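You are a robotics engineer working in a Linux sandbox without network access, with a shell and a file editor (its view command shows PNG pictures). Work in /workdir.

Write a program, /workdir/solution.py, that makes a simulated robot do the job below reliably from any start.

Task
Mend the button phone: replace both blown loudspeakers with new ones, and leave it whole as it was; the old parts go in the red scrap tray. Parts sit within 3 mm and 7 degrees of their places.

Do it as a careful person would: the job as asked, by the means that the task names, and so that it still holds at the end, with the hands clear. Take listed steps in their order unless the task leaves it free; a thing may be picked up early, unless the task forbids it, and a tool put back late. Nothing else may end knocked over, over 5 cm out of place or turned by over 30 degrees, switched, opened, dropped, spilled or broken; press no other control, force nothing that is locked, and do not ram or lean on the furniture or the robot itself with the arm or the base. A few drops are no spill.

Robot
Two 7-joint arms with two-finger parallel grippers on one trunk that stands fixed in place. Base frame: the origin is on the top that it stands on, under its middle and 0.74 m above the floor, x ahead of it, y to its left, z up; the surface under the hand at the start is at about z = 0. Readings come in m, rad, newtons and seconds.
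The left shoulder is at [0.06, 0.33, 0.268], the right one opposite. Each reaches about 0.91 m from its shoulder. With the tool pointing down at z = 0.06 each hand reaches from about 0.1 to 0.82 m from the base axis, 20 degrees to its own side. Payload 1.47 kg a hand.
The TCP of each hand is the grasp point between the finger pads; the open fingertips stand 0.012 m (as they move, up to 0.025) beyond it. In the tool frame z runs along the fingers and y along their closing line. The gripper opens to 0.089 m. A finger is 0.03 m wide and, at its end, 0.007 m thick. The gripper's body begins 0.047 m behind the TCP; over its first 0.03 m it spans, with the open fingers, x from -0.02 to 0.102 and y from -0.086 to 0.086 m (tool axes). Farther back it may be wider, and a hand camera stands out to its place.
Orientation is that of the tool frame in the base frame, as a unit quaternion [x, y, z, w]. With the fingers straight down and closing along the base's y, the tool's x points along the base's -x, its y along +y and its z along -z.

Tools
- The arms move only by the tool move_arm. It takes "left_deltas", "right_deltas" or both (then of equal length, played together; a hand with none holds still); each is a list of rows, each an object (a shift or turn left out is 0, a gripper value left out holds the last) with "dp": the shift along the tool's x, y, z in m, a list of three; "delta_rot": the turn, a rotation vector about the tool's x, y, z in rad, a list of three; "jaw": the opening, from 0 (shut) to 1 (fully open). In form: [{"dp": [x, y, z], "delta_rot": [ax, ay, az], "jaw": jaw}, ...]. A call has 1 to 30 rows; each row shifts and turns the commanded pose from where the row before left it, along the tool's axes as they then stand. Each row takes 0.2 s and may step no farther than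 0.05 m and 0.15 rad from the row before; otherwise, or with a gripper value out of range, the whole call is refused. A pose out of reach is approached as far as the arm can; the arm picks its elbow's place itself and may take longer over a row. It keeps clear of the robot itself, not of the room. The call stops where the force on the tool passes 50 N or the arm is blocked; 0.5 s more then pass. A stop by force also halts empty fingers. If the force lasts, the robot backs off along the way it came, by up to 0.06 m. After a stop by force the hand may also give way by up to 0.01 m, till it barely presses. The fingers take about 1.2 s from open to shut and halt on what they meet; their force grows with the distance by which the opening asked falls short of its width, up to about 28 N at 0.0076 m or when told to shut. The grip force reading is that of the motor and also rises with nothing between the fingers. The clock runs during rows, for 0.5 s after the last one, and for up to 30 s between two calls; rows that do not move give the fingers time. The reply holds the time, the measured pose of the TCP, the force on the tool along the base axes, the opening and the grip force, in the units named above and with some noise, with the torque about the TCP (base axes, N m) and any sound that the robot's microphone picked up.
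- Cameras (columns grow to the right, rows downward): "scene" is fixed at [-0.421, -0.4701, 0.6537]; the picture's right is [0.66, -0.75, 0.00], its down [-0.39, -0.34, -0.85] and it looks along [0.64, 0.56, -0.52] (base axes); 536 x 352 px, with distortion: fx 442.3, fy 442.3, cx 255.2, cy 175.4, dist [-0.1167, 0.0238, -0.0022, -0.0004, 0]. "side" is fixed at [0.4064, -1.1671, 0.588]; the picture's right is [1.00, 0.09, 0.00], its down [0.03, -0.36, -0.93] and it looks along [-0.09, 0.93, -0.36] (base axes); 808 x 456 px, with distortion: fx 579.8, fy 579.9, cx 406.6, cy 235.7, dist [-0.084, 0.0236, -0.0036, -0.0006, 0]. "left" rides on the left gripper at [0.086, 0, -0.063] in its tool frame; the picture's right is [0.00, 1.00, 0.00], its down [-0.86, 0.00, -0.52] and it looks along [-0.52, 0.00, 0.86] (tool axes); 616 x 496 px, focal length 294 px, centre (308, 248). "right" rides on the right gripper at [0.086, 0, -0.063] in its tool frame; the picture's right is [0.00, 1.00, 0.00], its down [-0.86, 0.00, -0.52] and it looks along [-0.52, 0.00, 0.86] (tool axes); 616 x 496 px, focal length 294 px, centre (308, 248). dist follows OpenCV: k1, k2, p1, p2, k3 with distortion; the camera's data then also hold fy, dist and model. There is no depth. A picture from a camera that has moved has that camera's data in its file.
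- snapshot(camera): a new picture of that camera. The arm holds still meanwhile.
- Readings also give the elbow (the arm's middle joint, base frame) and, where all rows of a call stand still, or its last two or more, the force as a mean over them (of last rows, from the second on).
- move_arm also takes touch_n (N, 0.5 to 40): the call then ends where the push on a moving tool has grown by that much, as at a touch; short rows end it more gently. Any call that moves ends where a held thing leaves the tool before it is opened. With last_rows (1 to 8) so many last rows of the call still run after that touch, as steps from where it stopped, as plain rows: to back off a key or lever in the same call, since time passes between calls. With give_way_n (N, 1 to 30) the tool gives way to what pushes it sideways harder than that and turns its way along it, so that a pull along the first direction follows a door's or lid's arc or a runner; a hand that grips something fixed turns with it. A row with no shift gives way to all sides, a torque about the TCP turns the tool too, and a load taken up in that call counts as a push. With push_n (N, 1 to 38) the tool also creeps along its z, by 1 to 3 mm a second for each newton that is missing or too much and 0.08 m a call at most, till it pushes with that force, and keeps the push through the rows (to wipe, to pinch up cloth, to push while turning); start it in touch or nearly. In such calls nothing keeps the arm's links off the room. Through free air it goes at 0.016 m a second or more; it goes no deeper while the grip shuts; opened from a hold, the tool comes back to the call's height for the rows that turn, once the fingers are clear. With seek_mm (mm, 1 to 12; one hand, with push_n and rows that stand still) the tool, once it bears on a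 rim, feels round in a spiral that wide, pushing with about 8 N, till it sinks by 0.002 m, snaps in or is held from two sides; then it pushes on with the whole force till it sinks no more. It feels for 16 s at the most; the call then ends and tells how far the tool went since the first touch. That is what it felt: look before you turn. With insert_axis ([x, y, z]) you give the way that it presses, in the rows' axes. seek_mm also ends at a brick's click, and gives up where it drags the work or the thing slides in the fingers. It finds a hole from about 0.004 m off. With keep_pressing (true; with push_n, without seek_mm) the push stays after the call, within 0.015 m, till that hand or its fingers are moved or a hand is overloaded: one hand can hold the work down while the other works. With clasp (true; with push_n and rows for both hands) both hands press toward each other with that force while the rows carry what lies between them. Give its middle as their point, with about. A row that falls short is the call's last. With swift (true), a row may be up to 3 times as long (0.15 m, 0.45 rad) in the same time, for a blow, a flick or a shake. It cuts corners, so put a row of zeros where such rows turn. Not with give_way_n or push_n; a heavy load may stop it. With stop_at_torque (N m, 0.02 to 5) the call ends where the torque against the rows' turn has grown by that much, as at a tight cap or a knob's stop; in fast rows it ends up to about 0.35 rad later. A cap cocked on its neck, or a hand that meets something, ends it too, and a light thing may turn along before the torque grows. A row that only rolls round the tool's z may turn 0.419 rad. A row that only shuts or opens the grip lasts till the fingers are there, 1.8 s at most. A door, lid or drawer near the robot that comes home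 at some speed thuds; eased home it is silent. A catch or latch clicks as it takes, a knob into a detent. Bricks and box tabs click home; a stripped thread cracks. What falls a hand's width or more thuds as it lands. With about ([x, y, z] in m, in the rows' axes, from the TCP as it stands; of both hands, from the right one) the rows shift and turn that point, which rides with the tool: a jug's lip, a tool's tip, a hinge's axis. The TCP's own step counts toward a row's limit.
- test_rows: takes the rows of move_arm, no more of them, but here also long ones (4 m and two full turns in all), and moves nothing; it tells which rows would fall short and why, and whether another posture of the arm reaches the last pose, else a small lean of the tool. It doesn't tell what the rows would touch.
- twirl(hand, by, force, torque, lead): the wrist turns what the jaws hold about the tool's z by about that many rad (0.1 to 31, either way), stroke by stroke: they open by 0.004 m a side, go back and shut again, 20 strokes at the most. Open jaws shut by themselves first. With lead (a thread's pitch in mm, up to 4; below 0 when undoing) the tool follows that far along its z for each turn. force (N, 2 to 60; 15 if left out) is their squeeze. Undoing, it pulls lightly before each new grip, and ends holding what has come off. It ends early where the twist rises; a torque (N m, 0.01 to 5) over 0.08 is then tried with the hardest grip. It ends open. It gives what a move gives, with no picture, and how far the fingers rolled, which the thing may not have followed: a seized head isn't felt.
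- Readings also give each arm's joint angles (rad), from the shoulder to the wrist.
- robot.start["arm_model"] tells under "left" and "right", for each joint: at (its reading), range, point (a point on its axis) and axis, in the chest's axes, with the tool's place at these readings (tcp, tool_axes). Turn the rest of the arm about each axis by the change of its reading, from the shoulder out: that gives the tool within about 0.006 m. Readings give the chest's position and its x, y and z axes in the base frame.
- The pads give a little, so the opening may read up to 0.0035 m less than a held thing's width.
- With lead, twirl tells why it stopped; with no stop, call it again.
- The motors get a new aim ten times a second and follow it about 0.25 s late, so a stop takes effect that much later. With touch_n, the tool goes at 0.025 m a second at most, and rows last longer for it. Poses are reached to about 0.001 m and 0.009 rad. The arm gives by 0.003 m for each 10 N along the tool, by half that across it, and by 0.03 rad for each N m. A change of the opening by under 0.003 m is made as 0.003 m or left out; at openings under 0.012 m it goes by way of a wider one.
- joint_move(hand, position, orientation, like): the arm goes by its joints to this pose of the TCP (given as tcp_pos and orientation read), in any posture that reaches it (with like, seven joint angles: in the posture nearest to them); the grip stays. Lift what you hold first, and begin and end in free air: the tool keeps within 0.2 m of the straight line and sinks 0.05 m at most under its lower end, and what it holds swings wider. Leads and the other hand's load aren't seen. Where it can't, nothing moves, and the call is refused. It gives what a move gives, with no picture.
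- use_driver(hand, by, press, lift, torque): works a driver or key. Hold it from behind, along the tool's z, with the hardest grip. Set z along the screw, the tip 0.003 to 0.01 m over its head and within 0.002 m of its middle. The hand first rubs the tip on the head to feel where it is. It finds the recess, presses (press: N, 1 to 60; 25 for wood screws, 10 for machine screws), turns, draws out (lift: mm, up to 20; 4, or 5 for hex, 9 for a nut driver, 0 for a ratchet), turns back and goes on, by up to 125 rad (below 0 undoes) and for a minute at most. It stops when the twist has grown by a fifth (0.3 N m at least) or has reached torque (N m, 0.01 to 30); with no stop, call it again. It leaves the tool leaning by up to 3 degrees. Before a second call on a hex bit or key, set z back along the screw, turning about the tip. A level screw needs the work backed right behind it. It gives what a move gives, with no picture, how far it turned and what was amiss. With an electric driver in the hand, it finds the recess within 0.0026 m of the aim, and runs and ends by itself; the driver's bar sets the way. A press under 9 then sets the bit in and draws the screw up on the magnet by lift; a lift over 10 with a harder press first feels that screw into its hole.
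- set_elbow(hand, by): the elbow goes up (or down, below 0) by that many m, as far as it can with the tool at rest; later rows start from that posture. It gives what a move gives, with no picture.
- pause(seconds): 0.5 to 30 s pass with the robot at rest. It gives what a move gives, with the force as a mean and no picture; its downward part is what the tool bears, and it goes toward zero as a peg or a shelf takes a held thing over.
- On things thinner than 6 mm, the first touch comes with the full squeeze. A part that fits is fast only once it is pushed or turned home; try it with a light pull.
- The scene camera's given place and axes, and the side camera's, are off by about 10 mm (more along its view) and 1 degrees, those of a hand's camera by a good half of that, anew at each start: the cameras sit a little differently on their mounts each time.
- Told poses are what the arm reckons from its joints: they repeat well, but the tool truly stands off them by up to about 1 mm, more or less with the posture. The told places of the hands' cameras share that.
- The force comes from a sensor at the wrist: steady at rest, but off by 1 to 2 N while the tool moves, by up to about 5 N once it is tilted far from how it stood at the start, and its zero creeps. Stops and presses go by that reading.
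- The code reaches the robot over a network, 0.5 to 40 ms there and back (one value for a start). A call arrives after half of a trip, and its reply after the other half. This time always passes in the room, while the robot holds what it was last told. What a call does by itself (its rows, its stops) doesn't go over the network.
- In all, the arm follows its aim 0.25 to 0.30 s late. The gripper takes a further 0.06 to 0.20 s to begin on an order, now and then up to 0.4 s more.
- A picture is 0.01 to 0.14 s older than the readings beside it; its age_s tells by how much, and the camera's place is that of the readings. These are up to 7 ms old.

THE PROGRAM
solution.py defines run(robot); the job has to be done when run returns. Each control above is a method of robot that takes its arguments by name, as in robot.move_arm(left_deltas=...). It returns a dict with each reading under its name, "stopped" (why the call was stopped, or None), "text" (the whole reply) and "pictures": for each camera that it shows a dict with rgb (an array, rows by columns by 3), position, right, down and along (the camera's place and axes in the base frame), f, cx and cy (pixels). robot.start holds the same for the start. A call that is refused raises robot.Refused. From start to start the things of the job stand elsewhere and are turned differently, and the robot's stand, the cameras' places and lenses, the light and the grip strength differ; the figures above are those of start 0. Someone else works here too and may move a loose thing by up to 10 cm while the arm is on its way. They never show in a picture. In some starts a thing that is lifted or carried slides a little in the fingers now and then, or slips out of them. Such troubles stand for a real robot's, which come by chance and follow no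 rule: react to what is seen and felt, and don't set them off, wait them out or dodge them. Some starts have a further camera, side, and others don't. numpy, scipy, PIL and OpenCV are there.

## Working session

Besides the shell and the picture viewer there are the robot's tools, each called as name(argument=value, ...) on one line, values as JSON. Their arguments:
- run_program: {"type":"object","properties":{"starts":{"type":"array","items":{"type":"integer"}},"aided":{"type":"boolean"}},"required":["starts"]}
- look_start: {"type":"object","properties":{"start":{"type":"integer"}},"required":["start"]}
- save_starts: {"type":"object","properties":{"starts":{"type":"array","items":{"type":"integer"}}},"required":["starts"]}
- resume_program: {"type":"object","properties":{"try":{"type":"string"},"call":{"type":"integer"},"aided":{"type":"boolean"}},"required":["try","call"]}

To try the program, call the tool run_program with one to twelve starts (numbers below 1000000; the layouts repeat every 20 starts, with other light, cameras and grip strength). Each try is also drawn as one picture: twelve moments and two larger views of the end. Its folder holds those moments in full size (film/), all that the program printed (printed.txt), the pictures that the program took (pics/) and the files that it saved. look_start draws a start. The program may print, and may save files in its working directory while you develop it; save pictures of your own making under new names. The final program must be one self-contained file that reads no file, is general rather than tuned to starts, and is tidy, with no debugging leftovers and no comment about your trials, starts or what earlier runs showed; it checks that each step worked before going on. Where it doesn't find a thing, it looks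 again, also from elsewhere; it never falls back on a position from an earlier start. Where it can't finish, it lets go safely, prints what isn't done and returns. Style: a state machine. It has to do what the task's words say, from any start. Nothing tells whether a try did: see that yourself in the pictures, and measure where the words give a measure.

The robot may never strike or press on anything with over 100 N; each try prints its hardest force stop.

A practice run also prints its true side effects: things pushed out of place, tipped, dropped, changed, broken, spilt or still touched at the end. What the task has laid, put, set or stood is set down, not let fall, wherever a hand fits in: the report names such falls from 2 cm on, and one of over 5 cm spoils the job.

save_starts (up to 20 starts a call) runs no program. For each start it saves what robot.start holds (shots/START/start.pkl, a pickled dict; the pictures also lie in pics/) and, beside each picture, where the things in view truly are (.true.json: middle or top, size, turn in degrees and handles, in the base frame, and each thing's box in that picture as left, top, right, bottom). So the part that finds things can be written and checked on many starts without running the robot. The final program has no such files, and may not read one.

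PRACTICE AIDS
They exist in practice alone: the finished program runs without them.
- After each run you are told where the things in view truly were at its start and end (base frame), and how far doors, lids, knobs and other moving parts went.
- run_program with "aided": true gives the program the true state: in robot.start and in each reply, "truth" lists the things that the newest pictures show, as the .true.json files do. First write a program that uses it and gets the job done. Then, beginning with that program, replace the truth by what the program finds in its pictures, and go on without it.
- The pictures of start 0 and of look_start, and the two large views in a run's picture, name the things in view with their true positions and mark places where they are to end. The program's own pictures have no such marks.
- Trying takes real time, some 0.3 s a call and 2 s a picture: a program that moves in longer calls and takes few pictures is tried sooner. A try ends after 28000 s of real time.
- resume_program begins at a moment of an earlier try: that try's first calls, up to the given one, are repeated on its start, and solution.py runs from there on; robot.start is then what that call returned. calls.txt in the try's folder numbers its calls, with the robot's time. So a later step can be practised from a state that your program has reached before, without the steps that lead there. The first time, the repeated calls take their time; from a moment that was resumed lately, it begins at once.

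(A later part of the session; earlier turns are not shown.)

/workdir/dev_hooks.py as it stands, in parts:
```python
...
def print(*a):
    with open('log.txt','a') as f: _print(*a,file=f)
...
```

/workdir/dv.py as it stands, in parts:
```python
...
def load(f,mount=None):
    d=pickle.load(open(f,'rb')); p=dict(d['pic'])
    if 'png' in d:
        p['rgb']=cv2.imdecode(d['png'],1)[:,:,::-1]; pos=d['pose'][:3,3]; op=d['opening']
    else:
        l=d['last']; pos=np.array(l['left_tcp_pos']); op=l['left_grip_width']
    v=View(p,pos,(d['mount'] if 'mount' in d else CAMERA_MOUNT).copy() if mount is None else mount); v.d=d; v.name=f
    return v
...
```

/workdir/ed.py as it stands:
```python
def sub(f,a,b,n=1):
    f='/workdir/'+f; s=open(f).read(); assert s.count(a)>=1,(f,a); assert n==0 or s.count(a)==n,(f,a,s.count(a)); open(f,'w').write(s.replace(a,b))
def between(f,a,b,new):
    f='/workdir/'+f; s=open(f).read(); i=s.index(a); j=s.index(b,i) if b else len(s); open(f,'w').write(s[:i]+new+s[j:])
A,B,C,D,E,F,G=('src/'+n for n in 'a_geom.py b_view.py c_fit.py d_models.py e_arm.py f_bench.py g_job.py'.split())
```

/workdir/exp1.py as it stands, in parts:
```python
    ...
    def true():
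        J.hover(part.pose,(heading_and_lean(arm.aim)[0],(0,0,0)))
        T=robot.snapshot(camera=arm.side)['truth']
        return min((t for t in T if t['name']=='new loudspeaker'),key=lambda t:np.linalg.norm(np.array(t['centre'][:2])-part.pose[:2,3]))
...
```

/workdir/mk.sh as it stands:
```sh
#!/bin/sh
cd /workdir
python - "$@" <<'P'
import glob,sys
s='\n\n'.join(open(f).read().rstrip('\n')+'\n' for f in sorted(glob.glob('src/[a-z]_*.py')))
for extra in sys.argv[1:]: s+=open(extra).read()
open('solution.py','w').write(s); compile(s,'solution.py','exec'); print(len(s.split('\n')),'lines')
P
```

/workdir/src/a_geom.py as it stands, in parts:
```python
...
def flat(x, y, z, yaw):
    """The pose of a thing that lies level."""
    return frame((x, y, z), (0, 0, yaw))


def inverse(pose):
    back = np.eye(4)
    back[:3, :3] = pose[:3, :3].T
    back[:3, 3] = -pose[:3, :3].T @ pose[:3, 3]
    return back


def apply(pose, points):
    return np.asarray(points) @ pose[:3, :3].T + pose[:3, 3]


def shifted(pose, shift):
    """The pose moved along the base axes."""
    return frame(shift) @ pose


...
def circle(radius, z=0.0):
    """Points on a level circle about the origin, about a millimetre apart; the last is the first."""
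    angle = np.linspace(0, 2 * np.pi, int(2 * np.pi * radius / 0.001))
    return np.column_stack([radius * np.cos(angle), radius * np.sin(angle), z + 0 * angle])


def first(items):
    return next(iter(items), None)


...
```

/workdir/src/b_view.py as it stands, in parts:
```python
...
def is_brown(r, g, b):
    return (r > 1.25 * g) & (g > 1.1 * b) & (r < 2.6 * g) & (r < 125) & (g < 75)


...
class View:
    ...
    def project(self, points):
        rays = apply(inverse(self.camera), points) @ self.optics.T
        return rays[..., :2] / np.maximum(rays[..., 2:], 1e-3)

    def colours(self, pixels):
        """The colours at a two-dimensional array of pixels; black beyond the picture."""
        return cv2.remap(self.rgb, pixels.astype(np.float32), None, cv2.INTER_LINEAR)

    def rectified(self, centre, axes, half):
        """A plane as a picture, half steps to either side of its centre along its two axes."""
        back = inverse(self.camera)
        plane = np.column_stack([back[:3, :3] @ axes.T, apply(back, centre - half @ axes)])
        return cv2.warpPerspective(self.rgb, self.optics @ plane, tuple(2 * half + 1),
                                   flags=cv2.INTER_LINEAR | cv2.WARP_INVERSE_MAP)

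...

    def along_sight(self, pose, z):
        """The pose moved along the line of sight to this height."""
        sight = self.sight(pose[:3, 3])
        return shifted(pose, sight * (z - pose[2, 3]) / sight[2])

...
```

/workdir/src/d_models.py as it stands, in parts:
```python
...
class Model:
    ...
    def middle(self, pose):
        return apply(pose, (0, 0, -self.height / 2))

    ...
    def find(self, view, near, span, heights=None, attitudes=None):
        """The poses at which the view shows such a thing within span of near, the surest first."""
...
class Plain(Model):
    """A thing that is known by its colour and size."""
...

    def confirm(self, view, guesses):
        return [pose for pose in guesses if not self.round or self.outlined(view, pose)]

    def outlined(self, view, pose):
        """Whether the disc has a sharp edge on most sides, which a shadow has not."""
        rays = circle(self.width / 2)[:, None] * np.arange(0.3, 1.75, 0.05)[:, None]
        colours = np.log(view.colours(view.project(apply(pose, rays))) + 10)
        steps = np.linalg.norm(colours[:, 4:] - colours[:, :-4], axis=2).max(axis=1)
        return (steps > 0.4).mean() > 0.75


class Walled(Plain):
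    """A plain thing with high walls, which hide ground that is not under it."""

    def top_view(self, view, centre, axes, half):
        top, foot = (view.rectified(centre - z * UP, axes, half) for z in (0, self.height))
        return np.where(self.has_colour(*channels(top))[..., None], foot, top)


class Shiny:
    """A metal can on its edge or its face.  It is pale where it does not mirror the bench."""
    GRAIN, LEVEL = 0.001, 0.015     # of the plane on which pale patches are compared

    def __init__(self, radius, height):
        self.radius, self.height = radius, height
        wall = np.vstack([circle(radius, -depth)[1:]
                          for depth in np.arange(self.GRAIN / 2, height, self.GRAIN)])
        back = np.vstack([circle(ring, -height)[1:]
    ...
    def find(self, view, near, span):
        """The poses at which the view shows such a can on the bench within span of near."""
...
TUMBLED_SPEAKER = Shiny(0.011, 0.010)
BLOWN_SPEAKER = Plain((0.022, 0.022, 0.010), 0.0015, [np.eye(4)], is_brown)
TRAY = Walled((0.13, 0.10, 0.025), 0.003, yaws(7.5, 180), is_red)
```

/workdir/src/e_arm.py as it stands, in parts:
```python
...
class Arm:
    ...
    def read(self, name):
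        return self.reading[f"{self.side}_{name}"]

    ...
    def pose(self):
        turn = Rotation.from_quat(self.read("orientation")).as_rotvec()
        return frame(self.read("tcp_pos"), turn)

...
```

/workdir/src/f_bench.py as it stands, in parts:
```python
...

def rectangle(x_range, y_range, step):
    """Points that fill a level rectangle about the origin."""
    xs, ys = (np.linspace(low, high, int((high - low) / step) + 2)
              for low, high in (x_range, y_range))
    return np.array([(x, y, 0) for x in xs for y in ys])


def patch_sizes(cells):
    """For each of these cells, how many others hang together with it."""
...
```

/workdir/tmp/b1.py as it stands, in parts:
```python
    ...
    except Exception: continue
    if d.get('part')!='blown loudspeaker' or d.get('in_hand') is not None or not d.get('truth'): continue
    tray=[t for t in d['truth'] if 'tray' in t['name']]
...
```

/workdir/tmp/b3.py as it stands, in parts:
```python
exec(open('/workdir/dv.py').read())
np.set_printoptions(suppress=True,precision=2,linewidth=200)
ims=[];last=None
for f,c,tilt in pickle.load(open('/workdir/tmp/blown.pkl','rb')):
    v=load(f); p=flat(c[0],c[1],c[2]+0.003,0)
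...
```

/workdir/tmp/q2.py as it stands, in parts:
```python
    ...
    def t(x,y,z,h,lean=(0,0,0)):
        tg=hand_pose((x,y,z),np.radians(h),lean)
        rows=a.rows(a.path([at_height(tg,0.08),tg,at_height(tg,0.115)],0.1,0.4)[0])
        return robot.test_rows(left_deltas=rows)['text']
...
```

View /workdir/tmp/a.png

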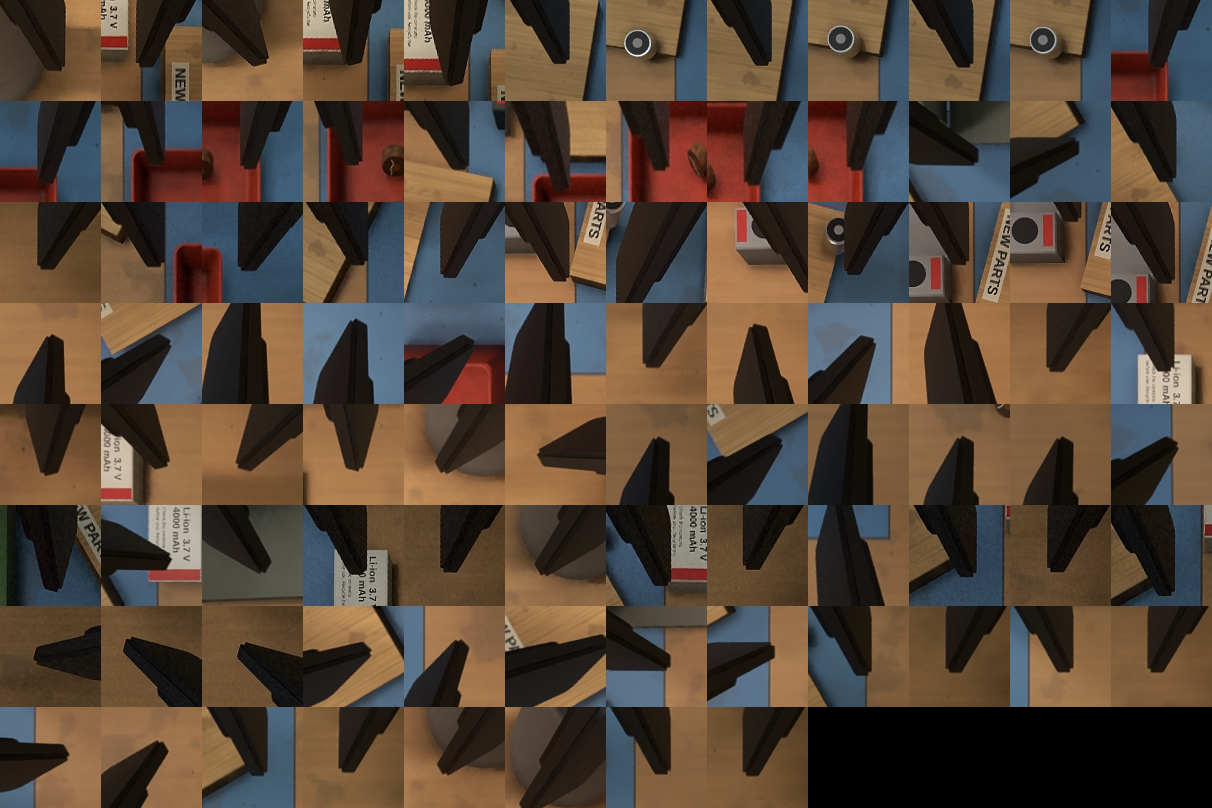

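```bash
cd /workdir; python - <<'EOF'
from ed import *
sub(B,'''    return (r > 1.25 * g) & (g > 1.1 * b) & (r < 2.6 * g) & (r < 125) & (g < 75)
''','''    """Brown, and darker than the wood around it."""
    brown = (r > 1.15 * g) & (g > 1.1 * b) & (r < 2.2 * g)
    return brown & (g < 80) & (g < 0.7 * ndimage.grey_closing(np.where(brown, g, 255), (21, 21)))
''')
sub(B,'''    def along_sight(self, pose, z):''','''    def by_the_fingers(self, point):
        """Whether a point lies in those corners of the picture into which the open fingers reach."""
        right, down, along = apply(inverse(self.camera), point)
        return down > 0.12 * along and abs(right) > 0.17 * along

    def along_sight(self, pose, z):''')
between(D,'''    def confirm(self, view, guesses):
        return [pose for pose in guesses if not self.round''','''class Walled''','''    def confirm(self, view, guesses):
        return guesses


class PlainDisc(Plain):
    """A small plain disc, which is told from a shadow by its sharp outline."""

    def confirm(self, view, guesses):
        return [self.sharpened(view, pose) for pose in guesses
                if self.outlined(view, pose) and not view.by_the_fingers(pose[:3, 3])]

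    def outlined(self, view, pose):
        rays = circle(self.width / 2)[:, None] * np.arange(0.3, 1.75, 0.05)[:, None]
        shades = view.shades(apply(pose, rays))
        steps = np.linalg.norm(shades[:, 4:] - shades[:, :-4], axis=2).max(axis=1)
        return (steps > 0.4).mean() > 0.75

    def sharpened(self, view, pose):
        """The pose near this one at which the outline is sharpest."""
        shifts, waist = rectangle((-0.008, 0.008), (-0.008, 0.008), 0.001), circle(self.width / 2)
        inner, outer = (view.shades(self.middle(pose) + shifts[:, None] + share * waist)
                        for share in (0.85, 1.25))
        steps = np.minimum(np.linalg.norm(outer - inner, axis=2), 0.7)
        return shifted(pose, shifts[steps.mean(axis=1).argmax()])


''')
sub(D,'BLOWN_SPEAKER = Plain(','BLOWN_SPEAKER = PlainDisc(')
sub(B,'''    def rectified(self''','''    def shades(self, points):
        """The colours at a two-dimensional array of points in space, on a logarithmic scale."""
        return np.log(self.colours(self.project(points)) + 10)

    def rectified(self''')
r='''def rectangle(x_range, y_range, step):
    """Points that fill a level rectangle about the origin."""
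    xs, ys = (np.linspace(low, high, int((high - low) / step) + 2)
              for low, high in (x_range, y_range))
    return np.array([(x, y, 0) for x in xs for y in ys])


'''
sub(F,r,''); sub(A,'def first(items):',r+'def first(items):')
EOF
cat > tmp/b2.py <<'EOF'
exec(open('/workdir/dv.py').read())
np.set_printoptions(suppress=True,precision=1,linewidth=200)
data=[(load(f),c,tilt) for f,c,tilt in pickle.load(open('/workdir/tmp/blown.pkl','rb'))]
E=[]; miss=[]; false=0
for v,c,tilt in data:
    near=flat(c[0]+0.01,c[1]-0.01,c[2]+0.005,0)
    al=BLOWN_SPEAKER.find(v,near,0.13)
    tr=[np.array(t['centre'][:2]) for t in v.d['truth'] if 'blown' in t['name'] and 'centre' in t]
    false+=sum(all(np.linalg.norm(p[:2,3]-t)>0.025 for t in tr) for p in al)
    ps=[p for p in al if np.linalg.norm(p[:2,3]-c[:2])<0.02]
    if not ps: miss.append((v.name[14:],v.project(c).round())); continue
    E.append(np.linalg.norm(ps[0][:2,3]-c[:2])*1e3)
print(np.mean(E,0),np.max(E,0),'false',false,'miss',miss)
EOF
python tmp/b2.py; for s in 56 76 96; do echo == $s; grep -v "no reach" runs/031_start$s/log.txt | grep -B3 -A3 "no way\|-0.089\|NOT DONE: scrap" | grep -v touch_n | sed -e 's/array(//g; s/loudspeaker//; s/  */ /g; s/\[ /[/g' | cut -c1-220 | head -24; done
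```

```text
2.3023175353583016 7.0246722885303186 false 4 miss []
== 56
trouble: the blown has slipped out
431s recover blown left
432s locate blown left
 look v034 [([-0.089, -0.134, 0.005], -106.0, 0), ([0.179, -0.209, 0.009], -59.0, 0)]
 recognise ([-36.6, -42.1, 10. , 0. , 0. , 0. ]), '', '')
done: lay aside the blown 
442s locate blown left
--
477s change_hands blown right
trouble: the right hand cannot scrap the blown 
477s give_up blown right
NOT DONE: scrap the blown 
NOT DONE: fit the new 
NOT DONE: fit the new 
NOT DONE: fit the inner cover
== 76
 set_down [-44. -132. 10. 0. 0. -90.2]
done: lay aside the blown 
354s locate blown left
trouble: it found no way there; nothing moved
356s recover blown left
356s locate blown left
 look v033 [([-0.043, -0.129, 0.005], 102.0, 0), ([0.181, -0.192, 0.009], -90.0, 0)]
--
 recognise ([201.6, -174.7, 10. , 0. , 0. , 0. ]), '', '')
trouble: the blown is not where it seemed to be
520s give_up blown left
NOT DONE: scrap the blown 
NOT DONE: fit the new 
NOT DONE: fit the new 
NOT DONE: fit the inner cover
== 96
 set_down [-44. -132. 10. 0. 0. -90.2]
done: lay aside the blown 
406s locate blown left
trouble: it found no way there; nothing moved
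408s recover blown left
408s locate blown left
 look v034 [([-0.045, -0.125, 0.005], 168.0, 0)]
--
trouble: the left hand cannot scrap the blown 
465s give_up blown left
NOT DONE: lay aside the blown 
NOT DONE: scrap the blown 
NOT DONE: fit the new 
NOT DONE: fit the new 
NOT DONE: fit the inner cover
```

```bash
cd /workdir; ./mk.sh dev_hooks.py
```

```text
1794 lines
```

run_program(starts=[56,76,96,116,73,103], aided=true)

```text
start 56: the program ran to its end; ended at 450 s after 428 calls; force stops 0; side effects: none; picture: runs/035_start56/film.png
truly, at the start (base frame, m): new loudspeaker middle [0.333, 0.015, 0.01], turned -157.0 degrees; new loudspeaker middle [0.353, -0.153, 0.005], turned 105.0 degrees; button phone body middle [0.175, 0.16, 0.024], turned -90.0 degrees; green back cover middle [0.175, 0.16, 0.038], turned -90.0 degrees; red scrap tray top [0.175, -0.225, 0.004], turned -90.0 degrees; button phone leaflet middle [0.426, 0.297, 0.133], turned -89.0 degrees; spares board middle [0.286, -0.017, 0.004], turned -60.0 degrees
truly, at the end (base frame, m): new loudspeaker middle [0.175, 0.21, 0.033], turned -34.0 degrees; new loudspeaker middle [0.175, 0.11, 0.033], turned 58.0 degrees; button phone body middle [0.175, 0.16, 0.024], turned -90.0 degrees; green back cover middle [0.175, 0.16, 0.038], turned -90.0 degrees; spares board middle [0.286, -0.017, 0.004], turned -60.0 degrees; button phone leaflet middle [0.426, 0.297, 0.133], turned -89.0 degrees; mug middle [0.59, -0.46, 0.048], turned 50.0 degrees
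real 1296s; done 13; ['trouble: the left hand cannot scrap the blown loudspeaker', 'trouble: the right hand cannot scrap the blown loudspeaker', 'trouble: the new loudspeaker sits badly between the fingers']

start 76: the program ran to its end; ended at 259 s after 309 calls; force stops 0; side effects: none; picture: runs/035_start76/film.png
truly, at the start (base frame, m): new loudspeaker middle [0.333, 0.015, 0.01], turned -157.0 degrees; new loudspeaker middle [0.353, -0.153, 0.005], turned 105.0 degrees; button phone body middle [0.175, 0.16, 0.024], turned -90.0 degrees; green back cover middle [0.175, 0.16, 0.038], turned -90.0 degrees; red scrap tray top [0.175, -0.225, 0.004], turned -90.0 degrees; button phone leaflet middle [0.426, 0.297, 0.133], turned -89.0 degrees; spares board middle [0.286, -0.017, 0.004], turned -60.0 degrees
truly, at the end (base frame, m): new loudspeaker middle [0.333, 0.015, 0.01], turned -157.0 degrees; new loudspeaker middle [0.353, -0.153, 0.005], turned 105.0 degrees; thick phone battery middle [0.425, 0.001, 0.006], turned -90.0 degrees; button phone body middle [0.175, 0.16, 0.024], turned -90.0 degrees; grey inner cover middle [0.048, 0.112, 0.007], turned 0.0 degrees; green back cover middle [0.161, -0.048, 0.008], turned -90.0 degrees; blown loudspeaker middle [-0.068, 0.151, 0.005], turned 148.0 degrees; blown loudspeaker middle [0.17, -0.193, 0.009], turned -89.0 degrees; red scrap tray top [0.175, -0.225, 0.004], turned -90.0 degrees; button phone leaflet middle [0.431, 0.297, 0.133], turned -88.0 degrees
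real 778s; done 6; ['trouble: the left hand cannot scrap the blown loudspeaker', 'trouble: the left hand did not arrive', 'trouble: the left hand did not arrive', 'trouble: the right hand cannot scrap the blown loudspeaker', 'trouble: the right hand did not arrive', 'trouble: the right hand did not arrive', 'trouble: the right hand did not arrive', 'trouble: the right hand did not arrive', 'trouble: the right hand did not arrive', 'trouble: the right hand did not arrive', 'trouble: the right hand did not arrive', 'trouble: the right hand did not arrive']

start 96: the program ran to its end; ended at 444 s after 427 calls; force stops 0; side effects: none; picture: runs/035_start96/film.png
truly, at the start (base frame, m): new loudspeaker middle [0.333, 0.015, 0.01], turned -157.0 degrees; new loudspeaker middle [0.353, -0.153, 0.005], turned 105.0 degrees; button phone body middle [0.175, 0.16, 0.024], turned -90.0 degrees; green back cover middle [0.175, 0.16, 0.038], turned -90.0 degrees; red scrap tray top [0.175, -0.225, 0.004], turned -90.0 degrees; button phone leaflet middle [0.426, 0.297, 0.133], turned -89.0 degrees; spares board middle [0.286, -0.017, 0.004], turned -60.0 degrees; red scrap tray middle [0.175, -0.225, 0.013], turned -90.0 degrees
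truly, at the end (base frame, m): new loudspeaker middle [0.175, 0.209, 0.033], turned -80.0 degrees; button phone body middle [0.175, 0.16, 0.024], turned -90.0 degrees; green back cover middle [0.175, 0.16, 0.038], turned -90.0 degrees; blown loudspeaker middle [0.168, -0.235, 0.009], turned 168.0 degrees; blown loudspeaker middle [0.168, -0.193, 0.009], turned -89.0 degrees; red scrap tray top [0.175, -0.225, 0.004], turned -90.0 degrees; spares board middle [0.286, -0.017, 0.004], turned -60.0 degrees; button phone leaflet middle [0.426, 0.297, 0.133], turned -89.0 degrees; mug middle [0.59, -0.46, 0.048], turned 50.0 degrees
real 1308s; done 13; ['trouble: the left hand cannot scrap the blown loudspeaker', 'trouble: the right hand cannot scrap the blown loudspeaker', 'trouble: the new loudspeaker sits badly between the fingers']

start 116: the program ran to its end; ended at 230 s after 278 calls; force stops 0; side effects: none; picture: runs/035_start116/film.png
truly, at the start (base frame, m): new loudspeaker middle [0.333, 0.015, 0.01], turned -157.0 degrees; new loudspeaker middle [0.353, -0.153, 0.005], turned 105.0 degrees; button phone body middle [0.175, 0.16, 0.024], turned -90.0 degrees; green back cover middle [0.175, 0.16, 0.038], turned -90.0 degrees; red scrap tray top [0.175, -0.225, 0.004], turned -90.0 degrees; button phone leaflet middle [0.426, 0.297, 0.133], turned -89.0 degrees; spares board middle [0.286, -0.017, 0.004], turned -60.0 degrees; red scrap tray middle [0.175, -0.225, 0.013], turned -90.0 degrees
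truly, at the end (base frame, m): new loudspeaker middle [0.333, 0.015, 0.01], turned -157.0 degrees; new loudspeaker middle [0.353, -0.153, 0.005], turned 105.0 degrees; thick phone battery middle [0.269, 0.16, 0.006], turned -90.0 degrees; button phone body middle [0.175, 0.16, 0.024], turned -90.0 degrees; grey inner cover middle [0.048, 0.112, 0.007], turned 0.0 degrees; green back cover middle [0.156, -0.047, 0.008], turned -90.0 degrees; blown loudspeaker middle [-0.067, 0.156, 0.005], turned 15.0 degrees; blown loudspeaker middle [0.169, -0.194, 0.009], turned -90.0 degrees; red scrap tray top [0.175, -0.225, 0.004], turned -90.0 degrees; button phone leaflet middle [0.426, 0.297, 0.133], turned -89.0 degrees; spares board middle [0.286, -0.017, 0.004], turned -60.0 degrees
real 681s; done 6; ['trouble: the left hand cannot scrap the blown loudspeaker', 'trouble: the right hand cannot scrap the blown loudspeaker', 'trouble: the right hand did not arrive', 'trouble: the right hand did not arrive', 'trouble: the right hand did not arrive', 'trouble: the right hand did not arrive', 'trouble: the right hand did not arrive', 'trouble: the right hand did not arrive', 'trouble: the right hand did not arrive', 'trouble: the right hand did not arrive', 'trouble: the right hand did not arrive', 'trouble: the right hand did not arrive']

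start 73: the program ran to its end; ended at 290 s after 246 calls; force stops 0; side effects: none; picture: runs/035_start73/film.png
truly, at the start (base frame, m): new loudspeaker middle [0.391, -0.107, 0.005], turned 121.0 degrees; new loudspeaker middle [0.308, 0.01, 0.005], turned 41.0 degrees; button phone body middle [0.225, 0.11, 0.024], turned -90.0 degrees; green back cover middle [0.225, 0.11, 0.038], turned -90.0 degrees; red scrap tray top [0.225, -0.275, 0.004], turned -90.0 degrees; button phone leaflet middle [0.501, 0.225, 0.133], turned -79.0 degrees; spares board middle [0.225, -0.11, 0.004], turned -90.0 degrees; red scrap tray middle [0.225, -0.275, 0.013], turned -90.0 degrees
truly, at the end (base frame, m): new loudspeaker middle [0.225, 0.062, 0.033], turned 84.0 degrees; new loudspeaker middle [0.225, 0.159, 0.033], turned 38.0 degrees; button phone body middle [0.225, 0.11, 0.024], turned -90.0 degrees; green back cover middle [0.225, 0.11, 0.038], turned -90.0 degrees; red scrap tray top [0.225, -0.275, 0.004], turned -90.0 degrees; spares board middle [0.225, -0.11, 0.004], turned -90.0 degrees; button phone leaflet middle [0.501, 0.225, 0.133], turned -79.0 degrees; mug middle [0.64, -0.51, 0.048], turned 50.0 degrees
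real 797s; done 10; []

start 103: the program ran to its end; ended at 373 s after 274 calls; force stops 0; side effects: none; picture: runs/035_start103/film.png
truly, at the start (base frame, m): new loudspeaker middle [0.119, -0.209, 0.005], turned 42.0 degrees; new loudspeaker middle [0.332, -0.394, 0.005], turned -124.0 degrees; button phone body middle [0.223, -0.117, 0.024], turned -45.0 degrees; green back cover middle [0.223, -0.117, 0.038], turned -45.0 degrees; red scrap tray top [0.495, -0.389, 0.004], turned -45.0 degrees; button phone leaflet middle [0.413, -0.024, 0.133], turned -42.0 degrees; red scrap tray middle [0.495, -0.389, 0.013], turned -45.0 degrees; spares board middle [0.378, -0.272, 0.004], turned -45.0 degrees
truly, at the end (base frame, m): new loudspeaker middle [0.258, -0.152, 0.033], turned 142.0 degrees; new loudspeaker middle [0.188, -0.082, 0.033], turned 125.0 degrees; button phone body middle [0.223, -0.117, 0.024], turned -45.0 degrees; green back cover middle [0.223, -0.117, 0.038], turned -45.0 degrees; blown loudspeaker middle [0.496, -0.4, 0.009], turned 135.0 degrees; blown loudspeaker middle [0.468, -0.372, 0.009], turned -44.0 degrees; red scrap tray top [0.495, -0.389, 0.004], turned -45.0 degrees; button phone leaflet middle [0.413, -0.024, 0.133], turned -42.0 degrees; spares board middle [0.378, -0.272, 0.004], turned -45.0 degrees
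real 1063s; done 11; ['trouble: the new loudspeaker sits badly between the fingers']
```

```bash
cd /workdir; for s in 76 116; do echo == $s; sed -n '/scrap blown/,$p' runs/035_start$s/log.txt | grep -v touch_n | sed -e 's/array(//g; s/loudspeaker//; s/  */ /g; s/\[ /[/g' | cut -c1-170 | awk '/no reach/{n++; if(n<4)print; next}{if(n>3)print "   ... " n; n=0; print}' | head -75; done
```

```text
== 76
131s scrap blown left
 look v018 [([0.179, -0.2, 0.053], -89.0, 1)]
 find_tray [175.9 -225.1 25. 0. 0. 90. ]
 set_down [168.9 -193.1 14. 0. 0. -90. ]
 look v019 [([0.17, -0.193, 0.009], -89.0, 0)]
done: scrap the blown 
144s locate blown left
 look v020 [([0.175, 0.209, 0.033], -90.0, 0)]
 recognise ([175.3, 209. , 38.5, 0. , 0. , -90.4]), 'home', [0., 0., 0., 0., 0., 0.]))
147s grip blown left
154s scrap blown left
 no reach left [168.9 -233.6 115. ] -90 0.0
 no reach left [175.9 -233.6 115. ] -90 0.0
 no reach left [182.9 -233.6 115. ] -90 0.0
   ... 48
154s change_hands blown left
trouble: the left hand cannot scrap the blown 
154s recover blown left
155s lay_aside blown left
 no reach left [280. -152.5 115. ] -90 0.0
 no reach left [280. -192.5 115. ] -90 0.0
 no reach left [432. -120.5 115. ] -90 0.0
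   ... 4
 detour [[174.9, 209. , 77.8]), [3.2, 150.2, 77.8]), [-76. , 155.5, 77.8]), [-76. , 155.5, 77.8])]
 set_elbow 156.9 None [0. -0.3 0. 0.1 0. 0.1]
 set_elbow 158.8 None [0. -0.4 0.4 -0.1 0. -0. ]
 159.8 ['left hand out of reach, approached as far as the arm can: row 2 (row 2: joint 2, 4 at its end (1 is at the shoulder); short by 0.018 m and 0.0 rad)'] [118.3 187.
trouble: the left hand did not arrive
160s recover blown left
161s lay_aside blown left
 set_elbow 162.1 None [0. 0.1 -0.3 0.1 -0. -0. ]
 set_elbow 164.0 None [0.4 -0.3 -0.3 0. -0. 0.1]
 164.7 ['left hand out of reach, approached as far as the arm can: row 1 (row 1: joint 2, 4 at its end (1 is at the shoulder); short by 0.028 m and 0.017 rad)'] [91. 181.
trouble: the left hand did not arrive
165s recover blown left
166s lay_aside blown left
 set_elbow 167.0 None [0.2 0.1 -0.3 -0. 0. -0.1]
 set_elbow 168.8 None [0.3 -0.2 -0. -0. -0. -0. ]
 set_elbow 170.8 None [-0.3 0.1 0.1 0.1 -0.1 0.1]
 set_elbow 173.2 None [0.1 -0.3 0.6 0.1 -0. -0.1]
 look_at_grip [-0.5 -0. -19.8 -0. 0. -0. ]
 set_down [-76. 156. 10. 0. 0. -90.4]
done: lay aside the blown 
183s locate blown left
 look v021 [([-0.076, 0.156, 0.005], -90.0, 0), ([0.17, -0.193, 0.009], -89.0, 0)]
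 look v022 [([-0.076, 0.156, 0.005], -90.0, 0), ([0.17, -0.193, 0.009], -89.0, 0)]
 look v023 [([-0.076, 0.156, 0.005], -90.0, 0), ([0.17, -0.193, 0.009], -89.0, 0)]
 look v024 [([-0.076, 0.156, 0.005], -90.0, 0), ([0.17, -0.193, 0.009], -89.0, 0)]
 look v025 [([-0.076, 0.156, 0.005], -90.0, 0), ([0.17, -0.193, 0.009], -89.0, 0)]
 look v026 [([-0.076, 0.156, 0.005], -90.0, 0), ([0.17, -0.193, 0.009], -89.0, 0)]
 calibrate ([161.4, -47.9, 15.8, 0. , 0. , -90.4]), [2.6, -4.2, 2.6, -0.4, -0.2, 0.2]))
 no reach right [-76. 156. 29.7] 120 0.0
 no reach right [-76. 156. 29.7] 165 0.0
 no reach right [-76. 156. 29.7] 75 0.0
 detour [[159.2, -78.6, 105. ]), [159.2, -78.6, 360. ]), [-76., 156., 360.]), [-76., 156., 90.])]
 look v027 [([-0.076, 0.156, 0.005], -90.0, 0)]
 recognise ([-72.8, 157.5, 10. , 0. , 0. , 0. ]), '', '')
222s grip blown right
229s scrap blown right
 no reach right [168.9 -256.9 115. ] 90 0.0
 no reach right [168.9 -248.9 115. ] 90 0.0
 no reach right [175.9 -256.9 115. ] 90 0.0
   ... 48
229s change_hands blown right
trouble: the right hand cannot scrap the blown 
229s recover blown right
231s lay_aside blown right
 no reach right [-92. 108.2 115. ] 90 0.0
 look_at_grip [-0.2 -0. -20. -0. -0. 0. ]
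 set_down [-68. 148. 10. 0. 0. 89.6]
done: lay aside the blown 
245s locate blown right
 246.2 ['right hand out of reach, approached as far as the arm can: row 4 (row 4: the arm would meet the other arm; short by 0.021 m and 0.0 rad)'] [-68.8 148.7 229.8] [-
 246.9 ['right hand out of reach, approached as far as the arm can: row 1 (row 1: the arm would meet the other arm; short by 0.03 m and 0.0 rad)'] [-68.9 148.7 229.3] [-0
trouble: the right hand did not arrive
== 116
118s scrap blown left
 look v018 [([0.176, -0.184, 0.054], -90.0, 0)]
 find_tray [176. -225.1 25. 0. 0. 90. ]
 set_down [169. -193.1 14. 0. 0. -90. ]
 look v019 [([0.169, -0.194, 0.009], -90.0, 0)]
done: scrap the blown 
131s locate blown left
 look v020 [([0.175, 0.209, 0.033], -90.0, 0)]
 recognise ([174.8, 209. , 38.6, 0. , 0. , -89.9]), 'home', [0., 0., 0., 0., 0., -0.]))
134s grip blown left
141s scrap blown left
 no reach left [169. -233.3 115. ] -90 0.0
 no reach left [176. -233.3 115. ] -90 0.0
 no reach left [183. -233.3 115. ] -90 0.0
   ... 48
141s change_hands blown left
trouble: the left hand cannot scrap the blown 
141s recover blown left
142s lay_aside blown left
 set_elbow 143.6 None [0. 0. -0.2 -0. -0. 0. ]
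 set_elbow 146.1 None [-0.1 -0.2 -0.1 -0. -0. 0. ]
 look_at_grip [-0.2 -0. -20.4 -0. 0. -0. ]
 set_down [404. -40. 10. 0. 0. -89.9]
done: lay aside the blown 
158s locate blown left
 look v021 [([0.404, -0.04, 0.005], -89.0, 0), ([0.169, -0.194, 0.009], -90.0, 0)]
 look v022 [([0.404, -0.04, 0.005], -89.0, 0), ([0.169, -0.194, 0.009], -90.0, 0)]
 look v023 [([0.404, -0.04, 0.005], -89.0, 0), ([0.169, -0.194, 0.009], -90.0, 0)]
 look v024 [([0.404, -0.04, 0.005], -89.0, 0), ([0.169, -0.194, 0.009], -90.0, 0)]
 look v025 [([0.404, -0.04, 0.005], -89.0, 0), ([0.169, -0.194, 0.009], -90.0, 0)]
 look v026 [([0.404, -0.04, 0.005], -89.0, 0), ([0.169, -0.194, 0.009], -90.0, 0)]
 calibrate ([156. , -47.6, 15.2, 0. , 0. , -89.8]), [-0.9, 7.5, -4.8, 0.4, -1. , 0.3]))
 look v027 [([0.404, -0.04, 0.005], -89.0, 0), ([0.169, -0.194, 0.009], -90.0, 0)]
 recognise ([404.1, -40.3, 10. , 0. , 0. , 0. ]), '', '')
187s grip blown right
196s scrap blown right
 no reach right [169. -248.8 115. ] 90 0.0
 no reach right [169. -240.8 115. ] 90 0.0
 no reach right [176. -248.8 115. ] 90 0.0
   ... 38
196s change_hands blown right
trouble: the right hand cannot scrap the blown 
196s recover blown right
197s lay_aside blown right
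 look_at_grip [-8.3 -0. -19.5 -0. 0.1 -0. ]
 set_elbow 212.3 None [-0.5 -0.2 -0.4 0.1 -0.1 -0.1]
 set_down [-68. 156. 10. 0. 0. 90.1]
done: lay aside the blown 
213s locate blown right
 214.7 ['right hand out of reach, approached as far as the arm can: row 4 (row 4: the arm would meet the other arm; short by 0.033 m and 0.0 rad)'] [-67.3 164.3 218.2] [0
 215.4 ['right hand out of reach, approached as far as the arm can: row 1 (row 1: the arm would meet the other arm; short by 0.027 m and 0.0 rad)'] [-64.8 163.5 217.7] [-
trouble: the right hand did not arrive
215s recover blown right
215s locate blown right
 216.2 ['right hand out of reach, approached as far as the arm can: row 1 (row 1: the arm would meet the other arm; short by 0.036 m and 0.0 rad)'] [-65.1 163.5 217.7] [-
 216.9 ['right hand out of reach, approached as far as the arm can: row 1 (row 1: the arm would meet the other arm; short by 0.03 m and 0.0 rad)'] [-65.1 163.5 217.7] [-0
trouble: the right hand did not arrive
217s recover blown right
217s locate blown right
 217.7 ['right hand out of reach, approached as far as the arm can: row 1 (row 1: the arm would meet the other arm; short by 0.036 m and 0.0 rad)'] [-65.1 163.5 217.7] [-
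 218.4 ['right hand out of reach, approached as far as the arm can: row 1 (row 1: the arm would meet the other arm; short by 0.03 m and 0.0 rad)'] [-65.1 163.5 217.7] [-0
trouble: the right hand did not arrive
218s recover blown right
218s locate blown right
 219.2 ['right hand out of reach, approached as far as the arm can: row 1 (row 1: the arm would meet the other arm; short by 0.036 m and 0.0 rad)'] [-65.1 163.5 217.7] [-
 219.9 ['right hand out of reach, approached as far as the arm can: row 1 (row 1: the arm would meet the other arm; short by 0.03 m and 0.0 rad)'] [-65.1 163.5 217.7] [-0
trouble: the right hand did not arrive
220s recover blown right
220s locate blown right
 220.7 ['right hand out of reach, approached as far as the arm can: row 1 (row 1: the arm would meet the other arm; short by 0.036 m and 0.0 rad)'] [-65. 163.5 217.7] [-0
 221.4 ['right hand out of reach, approached as far as the arm can: row 1 (row 1: the arm would meet the other arm; short by 0.03 m and 0.0 rad)'] [-65.1 163.5 217.7] [-0
trouble: the right hand did not arrive
221s recover blown right
221s locate blown right
 222.2 ['right hand out of reach, approached as far as the arm can: row 1 (row 1: the arm would meet the other arm; short by 0.036 m and 0.0 rad)'] [-65.1 163.5 217.7] [-
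```

```bash
cd /workdir; awk '$1>128 && $1<215' runs/035_start116/posture.txt | cut -c1-120 | head -60
```

```text
128.5 l move [ 168 -193   34] az -78 j [ 92  29 -14 113  11  39 -19] elbow [ 67 143 500]
130.6 l move [ 168 -193  105] az -78 j [ 92  21 -15 112   7  48 -17] elbow [ 67 177 523]
134.0 l move [177 208 109] az -46 j [ 64 -71 -26 181 -26  70 -25] elbow [-32 575 410]
135.0 l move [175 209  78] az -46 j [ 87 -91 -63 181 -63  90  -2] elbow [ 92 625 288]
139.7 l move [175 209  75] az -47 j [  95 -107  -72  180  -72  107    5] elbow [132 610 199]
140.6 l move [175 209  79] az -47 j [  95 -105  -70  180  -70  106    4] elbow [133 612 208]
141.9 l move [174 209  78] az -47 j [  94 -104  -69  180  -69  104    4] elbow [130 614 215]
143.6 l elbow [175 209  79] az -47 j [ 88 -92 -63 181 -63  92  -1] elbow [ 98 625 281]
144.5 l move [194 188  78] az -47 j [ 98 -85 -67 175 -67  87   3] elbow [146 611 315]
146.1 l elbow [194 188  78] az -47 j [ 61 -50 -23 181 -23  50 -29] elbow [-17 510 492]
149.3 l move [405 -40  79] az -47 j [ 72  21 -26 119  13  43 -52] elbow [128 197 526]
150.6 l move [404 -40  79] az -47 j [ 72  21 -26 119  13  43 -52] elbow [127 197 526]
156.2 l move [404 -40  31] az -47 j [ 71  27 -25 120  18  37 -55] elbow [137 172 508]
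158.3 l move [404 -39 105] az -47 j [ 73  17 -27 119  11  46 -50] elbow [121 210 534]
160.2 l move [403 -40 360] az -47 j [ 71   6 -26  89   3  86 -44] elbow [107 263 554]
169.7 r move [156 -49  90] az 71 j [ 53 -21  20 162  11  38 -27] elbow [  12 -365  560]
172.6 r move [160 -45  90] az 71 j [ 63 -18   8 161   4  37 -86] elbow [  34 -365  562]
174.7 r move [184 -58  82] az 65 j [  68  -13  -17  158   32   44 -127] elbow [  68 -351  565]
179.8 r move [152 -42  90] az 72 j [ 34 -23  42 160  24  40  28] elbow [ -26 -346  553]
182.6 r move [161 -19  90] az 72 j [ 43 -15  31 156  13  38 -28] elbow [  17 -333  563]
184.3 r move [160 -75  90] az 69 j [ 46 -27  26 166  18  40 -35] elbow [ -20 -380  550]
187.2 r move [404 -40  90] az 40 j [ 24   9  17 131  -4  40 -17] elbow [ 142 -278  550]
189.9 r move [413 -40  49] az 39 j [ 28  15  11 132  -5  34  43] elbow [ 166 -262  538]
194.7 r move [412 -40  46] az 39 j [ 28  16  11 132  -5  33  43] elbow [ 168 -260  537]
195.9 r move [412 -41  78] az 39 j [ 28  11  12 131  -4  38  42] elbow [ 150 -271  546]
197.1 r move [412 -41  78] az 39 j [ 28  11  12 131  -4  38  42] elbow [ 150 -271  546]
202.4 r move [-69 164  76] az 105 j [ 67  25  40 118 -23  45  30] elbow [  93 -168  516]
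203.8 r move [-68 164  78] az 105 j [ 67  25  40 117 -23  46  30] elbow [  92 -168  516]
210.2 r move [-67 165  30] az 104 j [ 70  31  36 118 -28  40  34] elbow [  95 -142  496]
212.3 r elbow [-68 164  30] az 104 j [ 78  28  27 118 -21  38  28] elbow [  73 -148  503]
213.3 r move [-68 164 105] az 104 j [ 75  19  32 117 -14  48  24] elbow [  71 -188  529]
214.7 r move [-67 164 218] az 104 j [ 72  10  35 108  -7  64  19] elbow [  61 -231  549]
```

```bash
cd /workdir; cat > tmp/l1.py <<'EOF'
import glob,pickle,sys
for r in sys.argv[1:]:
    last=None
    for f in sorted(glob.glob(f'/workdir/runs/{r}/v*.pkl')):
        d=pickle.load(open(f,'rb'))
        for t in d['truth'] or []:
            if 'leaflet' in t['name'] and 'centre' in t:
                if last is None or t['centre']!=last: print(r,f[-8:],d['part'],t['centre'],t['yaw'],'prev seen',prev if last else '')
                last=t['centre']; prev=f[-8:]
EOF
python tmp/l1.py 035_start76 031_start56 031_start96 031_start76 035_start56; grep -h " set_down" runs/03[015]*/log.txt | tr -d '[]' | awk '$2<130{print $2,$3,$4,$7}' | sort -n | uniq | head -30; sed -n '/locate battery/,/locate inner/p' runs/035_start76/log.txt | head -20 | cut -c1-150
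```

```text
035_start76 v001.pkl None [0.426, 0.297, 0.133] -89.0 prev seen 
035_start76 v014.pkl battery [0.431, 0.297, 0.133] -88.0 prev seen v013.pkl
031_start56 v001.pkl None [0.426, 0.297, 0.133] -89.0 prev seen 
031_start56 v033.pkl blown loudspeaker [0.426, 0.298, 0.133] -89.0 prev seen v032.pkl
031_start96 v001.pkl None [0.426, 0.297, 0.133] -89.0 prev seen 
031_start96 v031.pkl blown loudspeaker [0.432, 0.301, 0.133] -88.0 prev seen v030.pkl
031_start76 v001.pkl None [0.426, 0.297, 0.133] -89.0 prev seen 
031_start76 v031.pkl blown loudspeaker [0.43, 0.295, 0.133] -88.0 prev seen v029.pkl
035_start56 v001.pkl None [0.426, 0.297, 0.133] -89.0 prev seen 
-76. 156. 10. -90.4
-68. 148. 10. 89.6
-68. 156. 10. 90.1
-48. -132. 10. 180.
-48. -136. 10. -180.
-44. -132. 10. -90.2
-44. -136. 10. -179.6
-44. -136. 10. -179.9
48. 112. 13.5 -0.1
48. 112. 13.5 -0.2
48. 112. 13.5 -0.4
48. 112. 13.5 0.1
52. 112. 13.5 -0.
52. 112. 13.5 -0.1
64. -132. 13.5 45.
68. -136. 13.5 45.
76. -148. 13.5 45.1
76. -148. 13.5 45.4
88. -108. 10. -90.1
88. -112. 10. -90.
88. -112. 10. -90.1
88. 104. 10. 89.9
88. 108. 10. -0.1
104. -112. 10. 45.
104. 164. 13.5 -90.2
108. -40. 13.5 -89.8
112. 112. 11. -89.8
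112. 84. 15. -44.6
120. -48. 13.5 -89.9
128. 112. 15. -89.9
76s locate battery left
      look v013 [([0.175, 0.16, 0.036], -90.0, 0)]
    recognise (array([174.9, 160. ,  41.7,  -0.1,  -0.1, -90.5]), 'home', array([-0. , -0. , -0.7, -0.1, -0.1, -0.1]))
78s grip battery left
       81.3 {'touch_n': 4}   [174.4 159.7  58.7] [0.0, -0.3, -0.1] 0.0552
85s lay_aside battery left
      look v014 [([0.425, 0.001, 0.054], -90.0, 0)]
    look_at_grip [ -0.2  -0.4 -17.2   0.2   0.7  -0. ]
       92.9 {'touch_n': 4}   [424.2   0.6  31.3] [0.1, -0.1, -0.6] 0.0432
       94.7 {'touch_n': 3.0} row 6 (left hand): touch  [424.2   0.6  28.4] [0.0, 0.0, 0.3] 0.0432
    set_down [424.    0.   11.    0.    0.  -90.4]
done: lay aside the battery
98s locate inner cover left
```

```bash
cd /workdir; cat tmp/g1.py; awk '$1>80 && $1<99' runs/035_start76/posture.txt | cut -c1-120; ls runs/035_start76/state*; python - <<'EOF'
import json
for f in ('000_scene','000_side'):
  try:
    for t in json.load(open(f'/workdir/shots/16/pics/{f}.true.json'))['things']:
        if 'leaf' in t['name']: print(t)
  except Exception as e: print(e)
EOF
```

```text
import pickle,sys,numpy as np,glob,re
src=open('/workdir/solution.py').read(); exec(src); import builtins; print=builtins.print
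def load(f):
    d=pickle.load(open(f,'rb')); p=dict(d['pic']); p['rgb']=cv2.imdecode(d['png'],1)[:,:,::-1]
    v=View(p,d['pose'][:3,3],d['mount'].copy()); v.d=d; return v
class R: start=pickle.load(open('/workdir/shots/16/start.pkl','rb'))
def job(run,t):
    fs=[f for f in sorted(glob.glob(f'/workdir/runs/{run}/state*.pkl'),key=lambda f:int(f.split('state')[-1][:-4])) if int(f.split('state')[-1][:-4])<=t*10]
    J=Job(R); _restore(J,fs[-1]); _J[0]=J; return J
84.3 l move [175 160  75] az -56 j [ 58 -43  -2 180  -2  43 -33] elbow [-24 466 519]
85.3 l move [175 160  76] az -56 j [ 58 -43  -2 180  -2  44 -33] elbow [-24 467 518]
88.7 l move [424   0  77] az -42 j [ 50  17  -9 123   4  40 -51] elbow [151 231 534]
90.1 l move [425  -1  76] az -42 j [ 50  17  -8 123   5  40 -52] elbow [152 231 533]
95.4 l move [424   1  29] az -42 j [ 52  23  -9 124   8  34 -54] elbow [167 209 518]
97.5 l move [424   1 104] az -42 j [ 52  14 -10 122   4  44 -51] elbow [141 243 541]
runs/035_start76/state0758.pkl
runs/035_start76/state0975.pkl
runs/035_start76/state1210.pkl
runs/035_start76/state1438.pkl
runs/035_start76/state1829.pkl
runs/035_start76/state2449.pkl
{'name': 'button phone leaflet', 'centre': [0.426, 0.297, 0.133], 'size': [0.42, 0.193, 0.265], 'yaw': -89.0, 'tilt': 0, 'foot_top_z': [0.0, 0.265], 'box': [327, 63, 459, 259]}
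{'name': 'button phone leaflet', 'centre': [0.426, 0.297, 0.133], 'size': [0.42, 0.193, 0.265], 'yaw': -89.0, 'tilt': 0, 'foot_top_z': [0.0, 0.265], 'box': [323, 42, 519, 239]}
```

```bash
cd /workdir; cat > tmp/m1.py <<'EOF'
import pickle,cv2,numpy as np,sys,glob
st=pickle.load(open(sorted(glob.glob(f'/workdir/runs/{sys.argv[1]}/state*'))[0],'rb')); b=st['bench']
im=np.zeros(b['room'].shape+(3,),np.uint8); im[b['bare']]=(0,110,0); im[b['room']<=0]=(255,255,255); im[abs(b['room']-0.09)<0.002]=(0,0,255)
for x in np.arange(0,0.8,0.1): im[int((x+0.1)/0.004),::3]=(0,255,255)
for y in np.arange(-0.6,0.7,0.1): im[::3,int((y+0.7)/0.004)]=(0,255,255)
im=cv2.resize(im[::-1,::-1],None,fx=2,fy=2,interpolation=0)
d=[cv2.imdecode(pickle.load(open(f'/workdir/runs/{sys.argv[1]}/v{n:03d}.pkl','rb'))['png'],1) for n in (1,int(sys.argv[2]))]
top=np.zeros((496,1232,3),np.uint8); top[:440,:700]=im
cv2.imwrite('/workdir/tmp/a.png',np.vstack([top[:440],np.hstack(d)]))
EOF
python tmp/m1.py 035_start76 14
```

```text
(no output)
```

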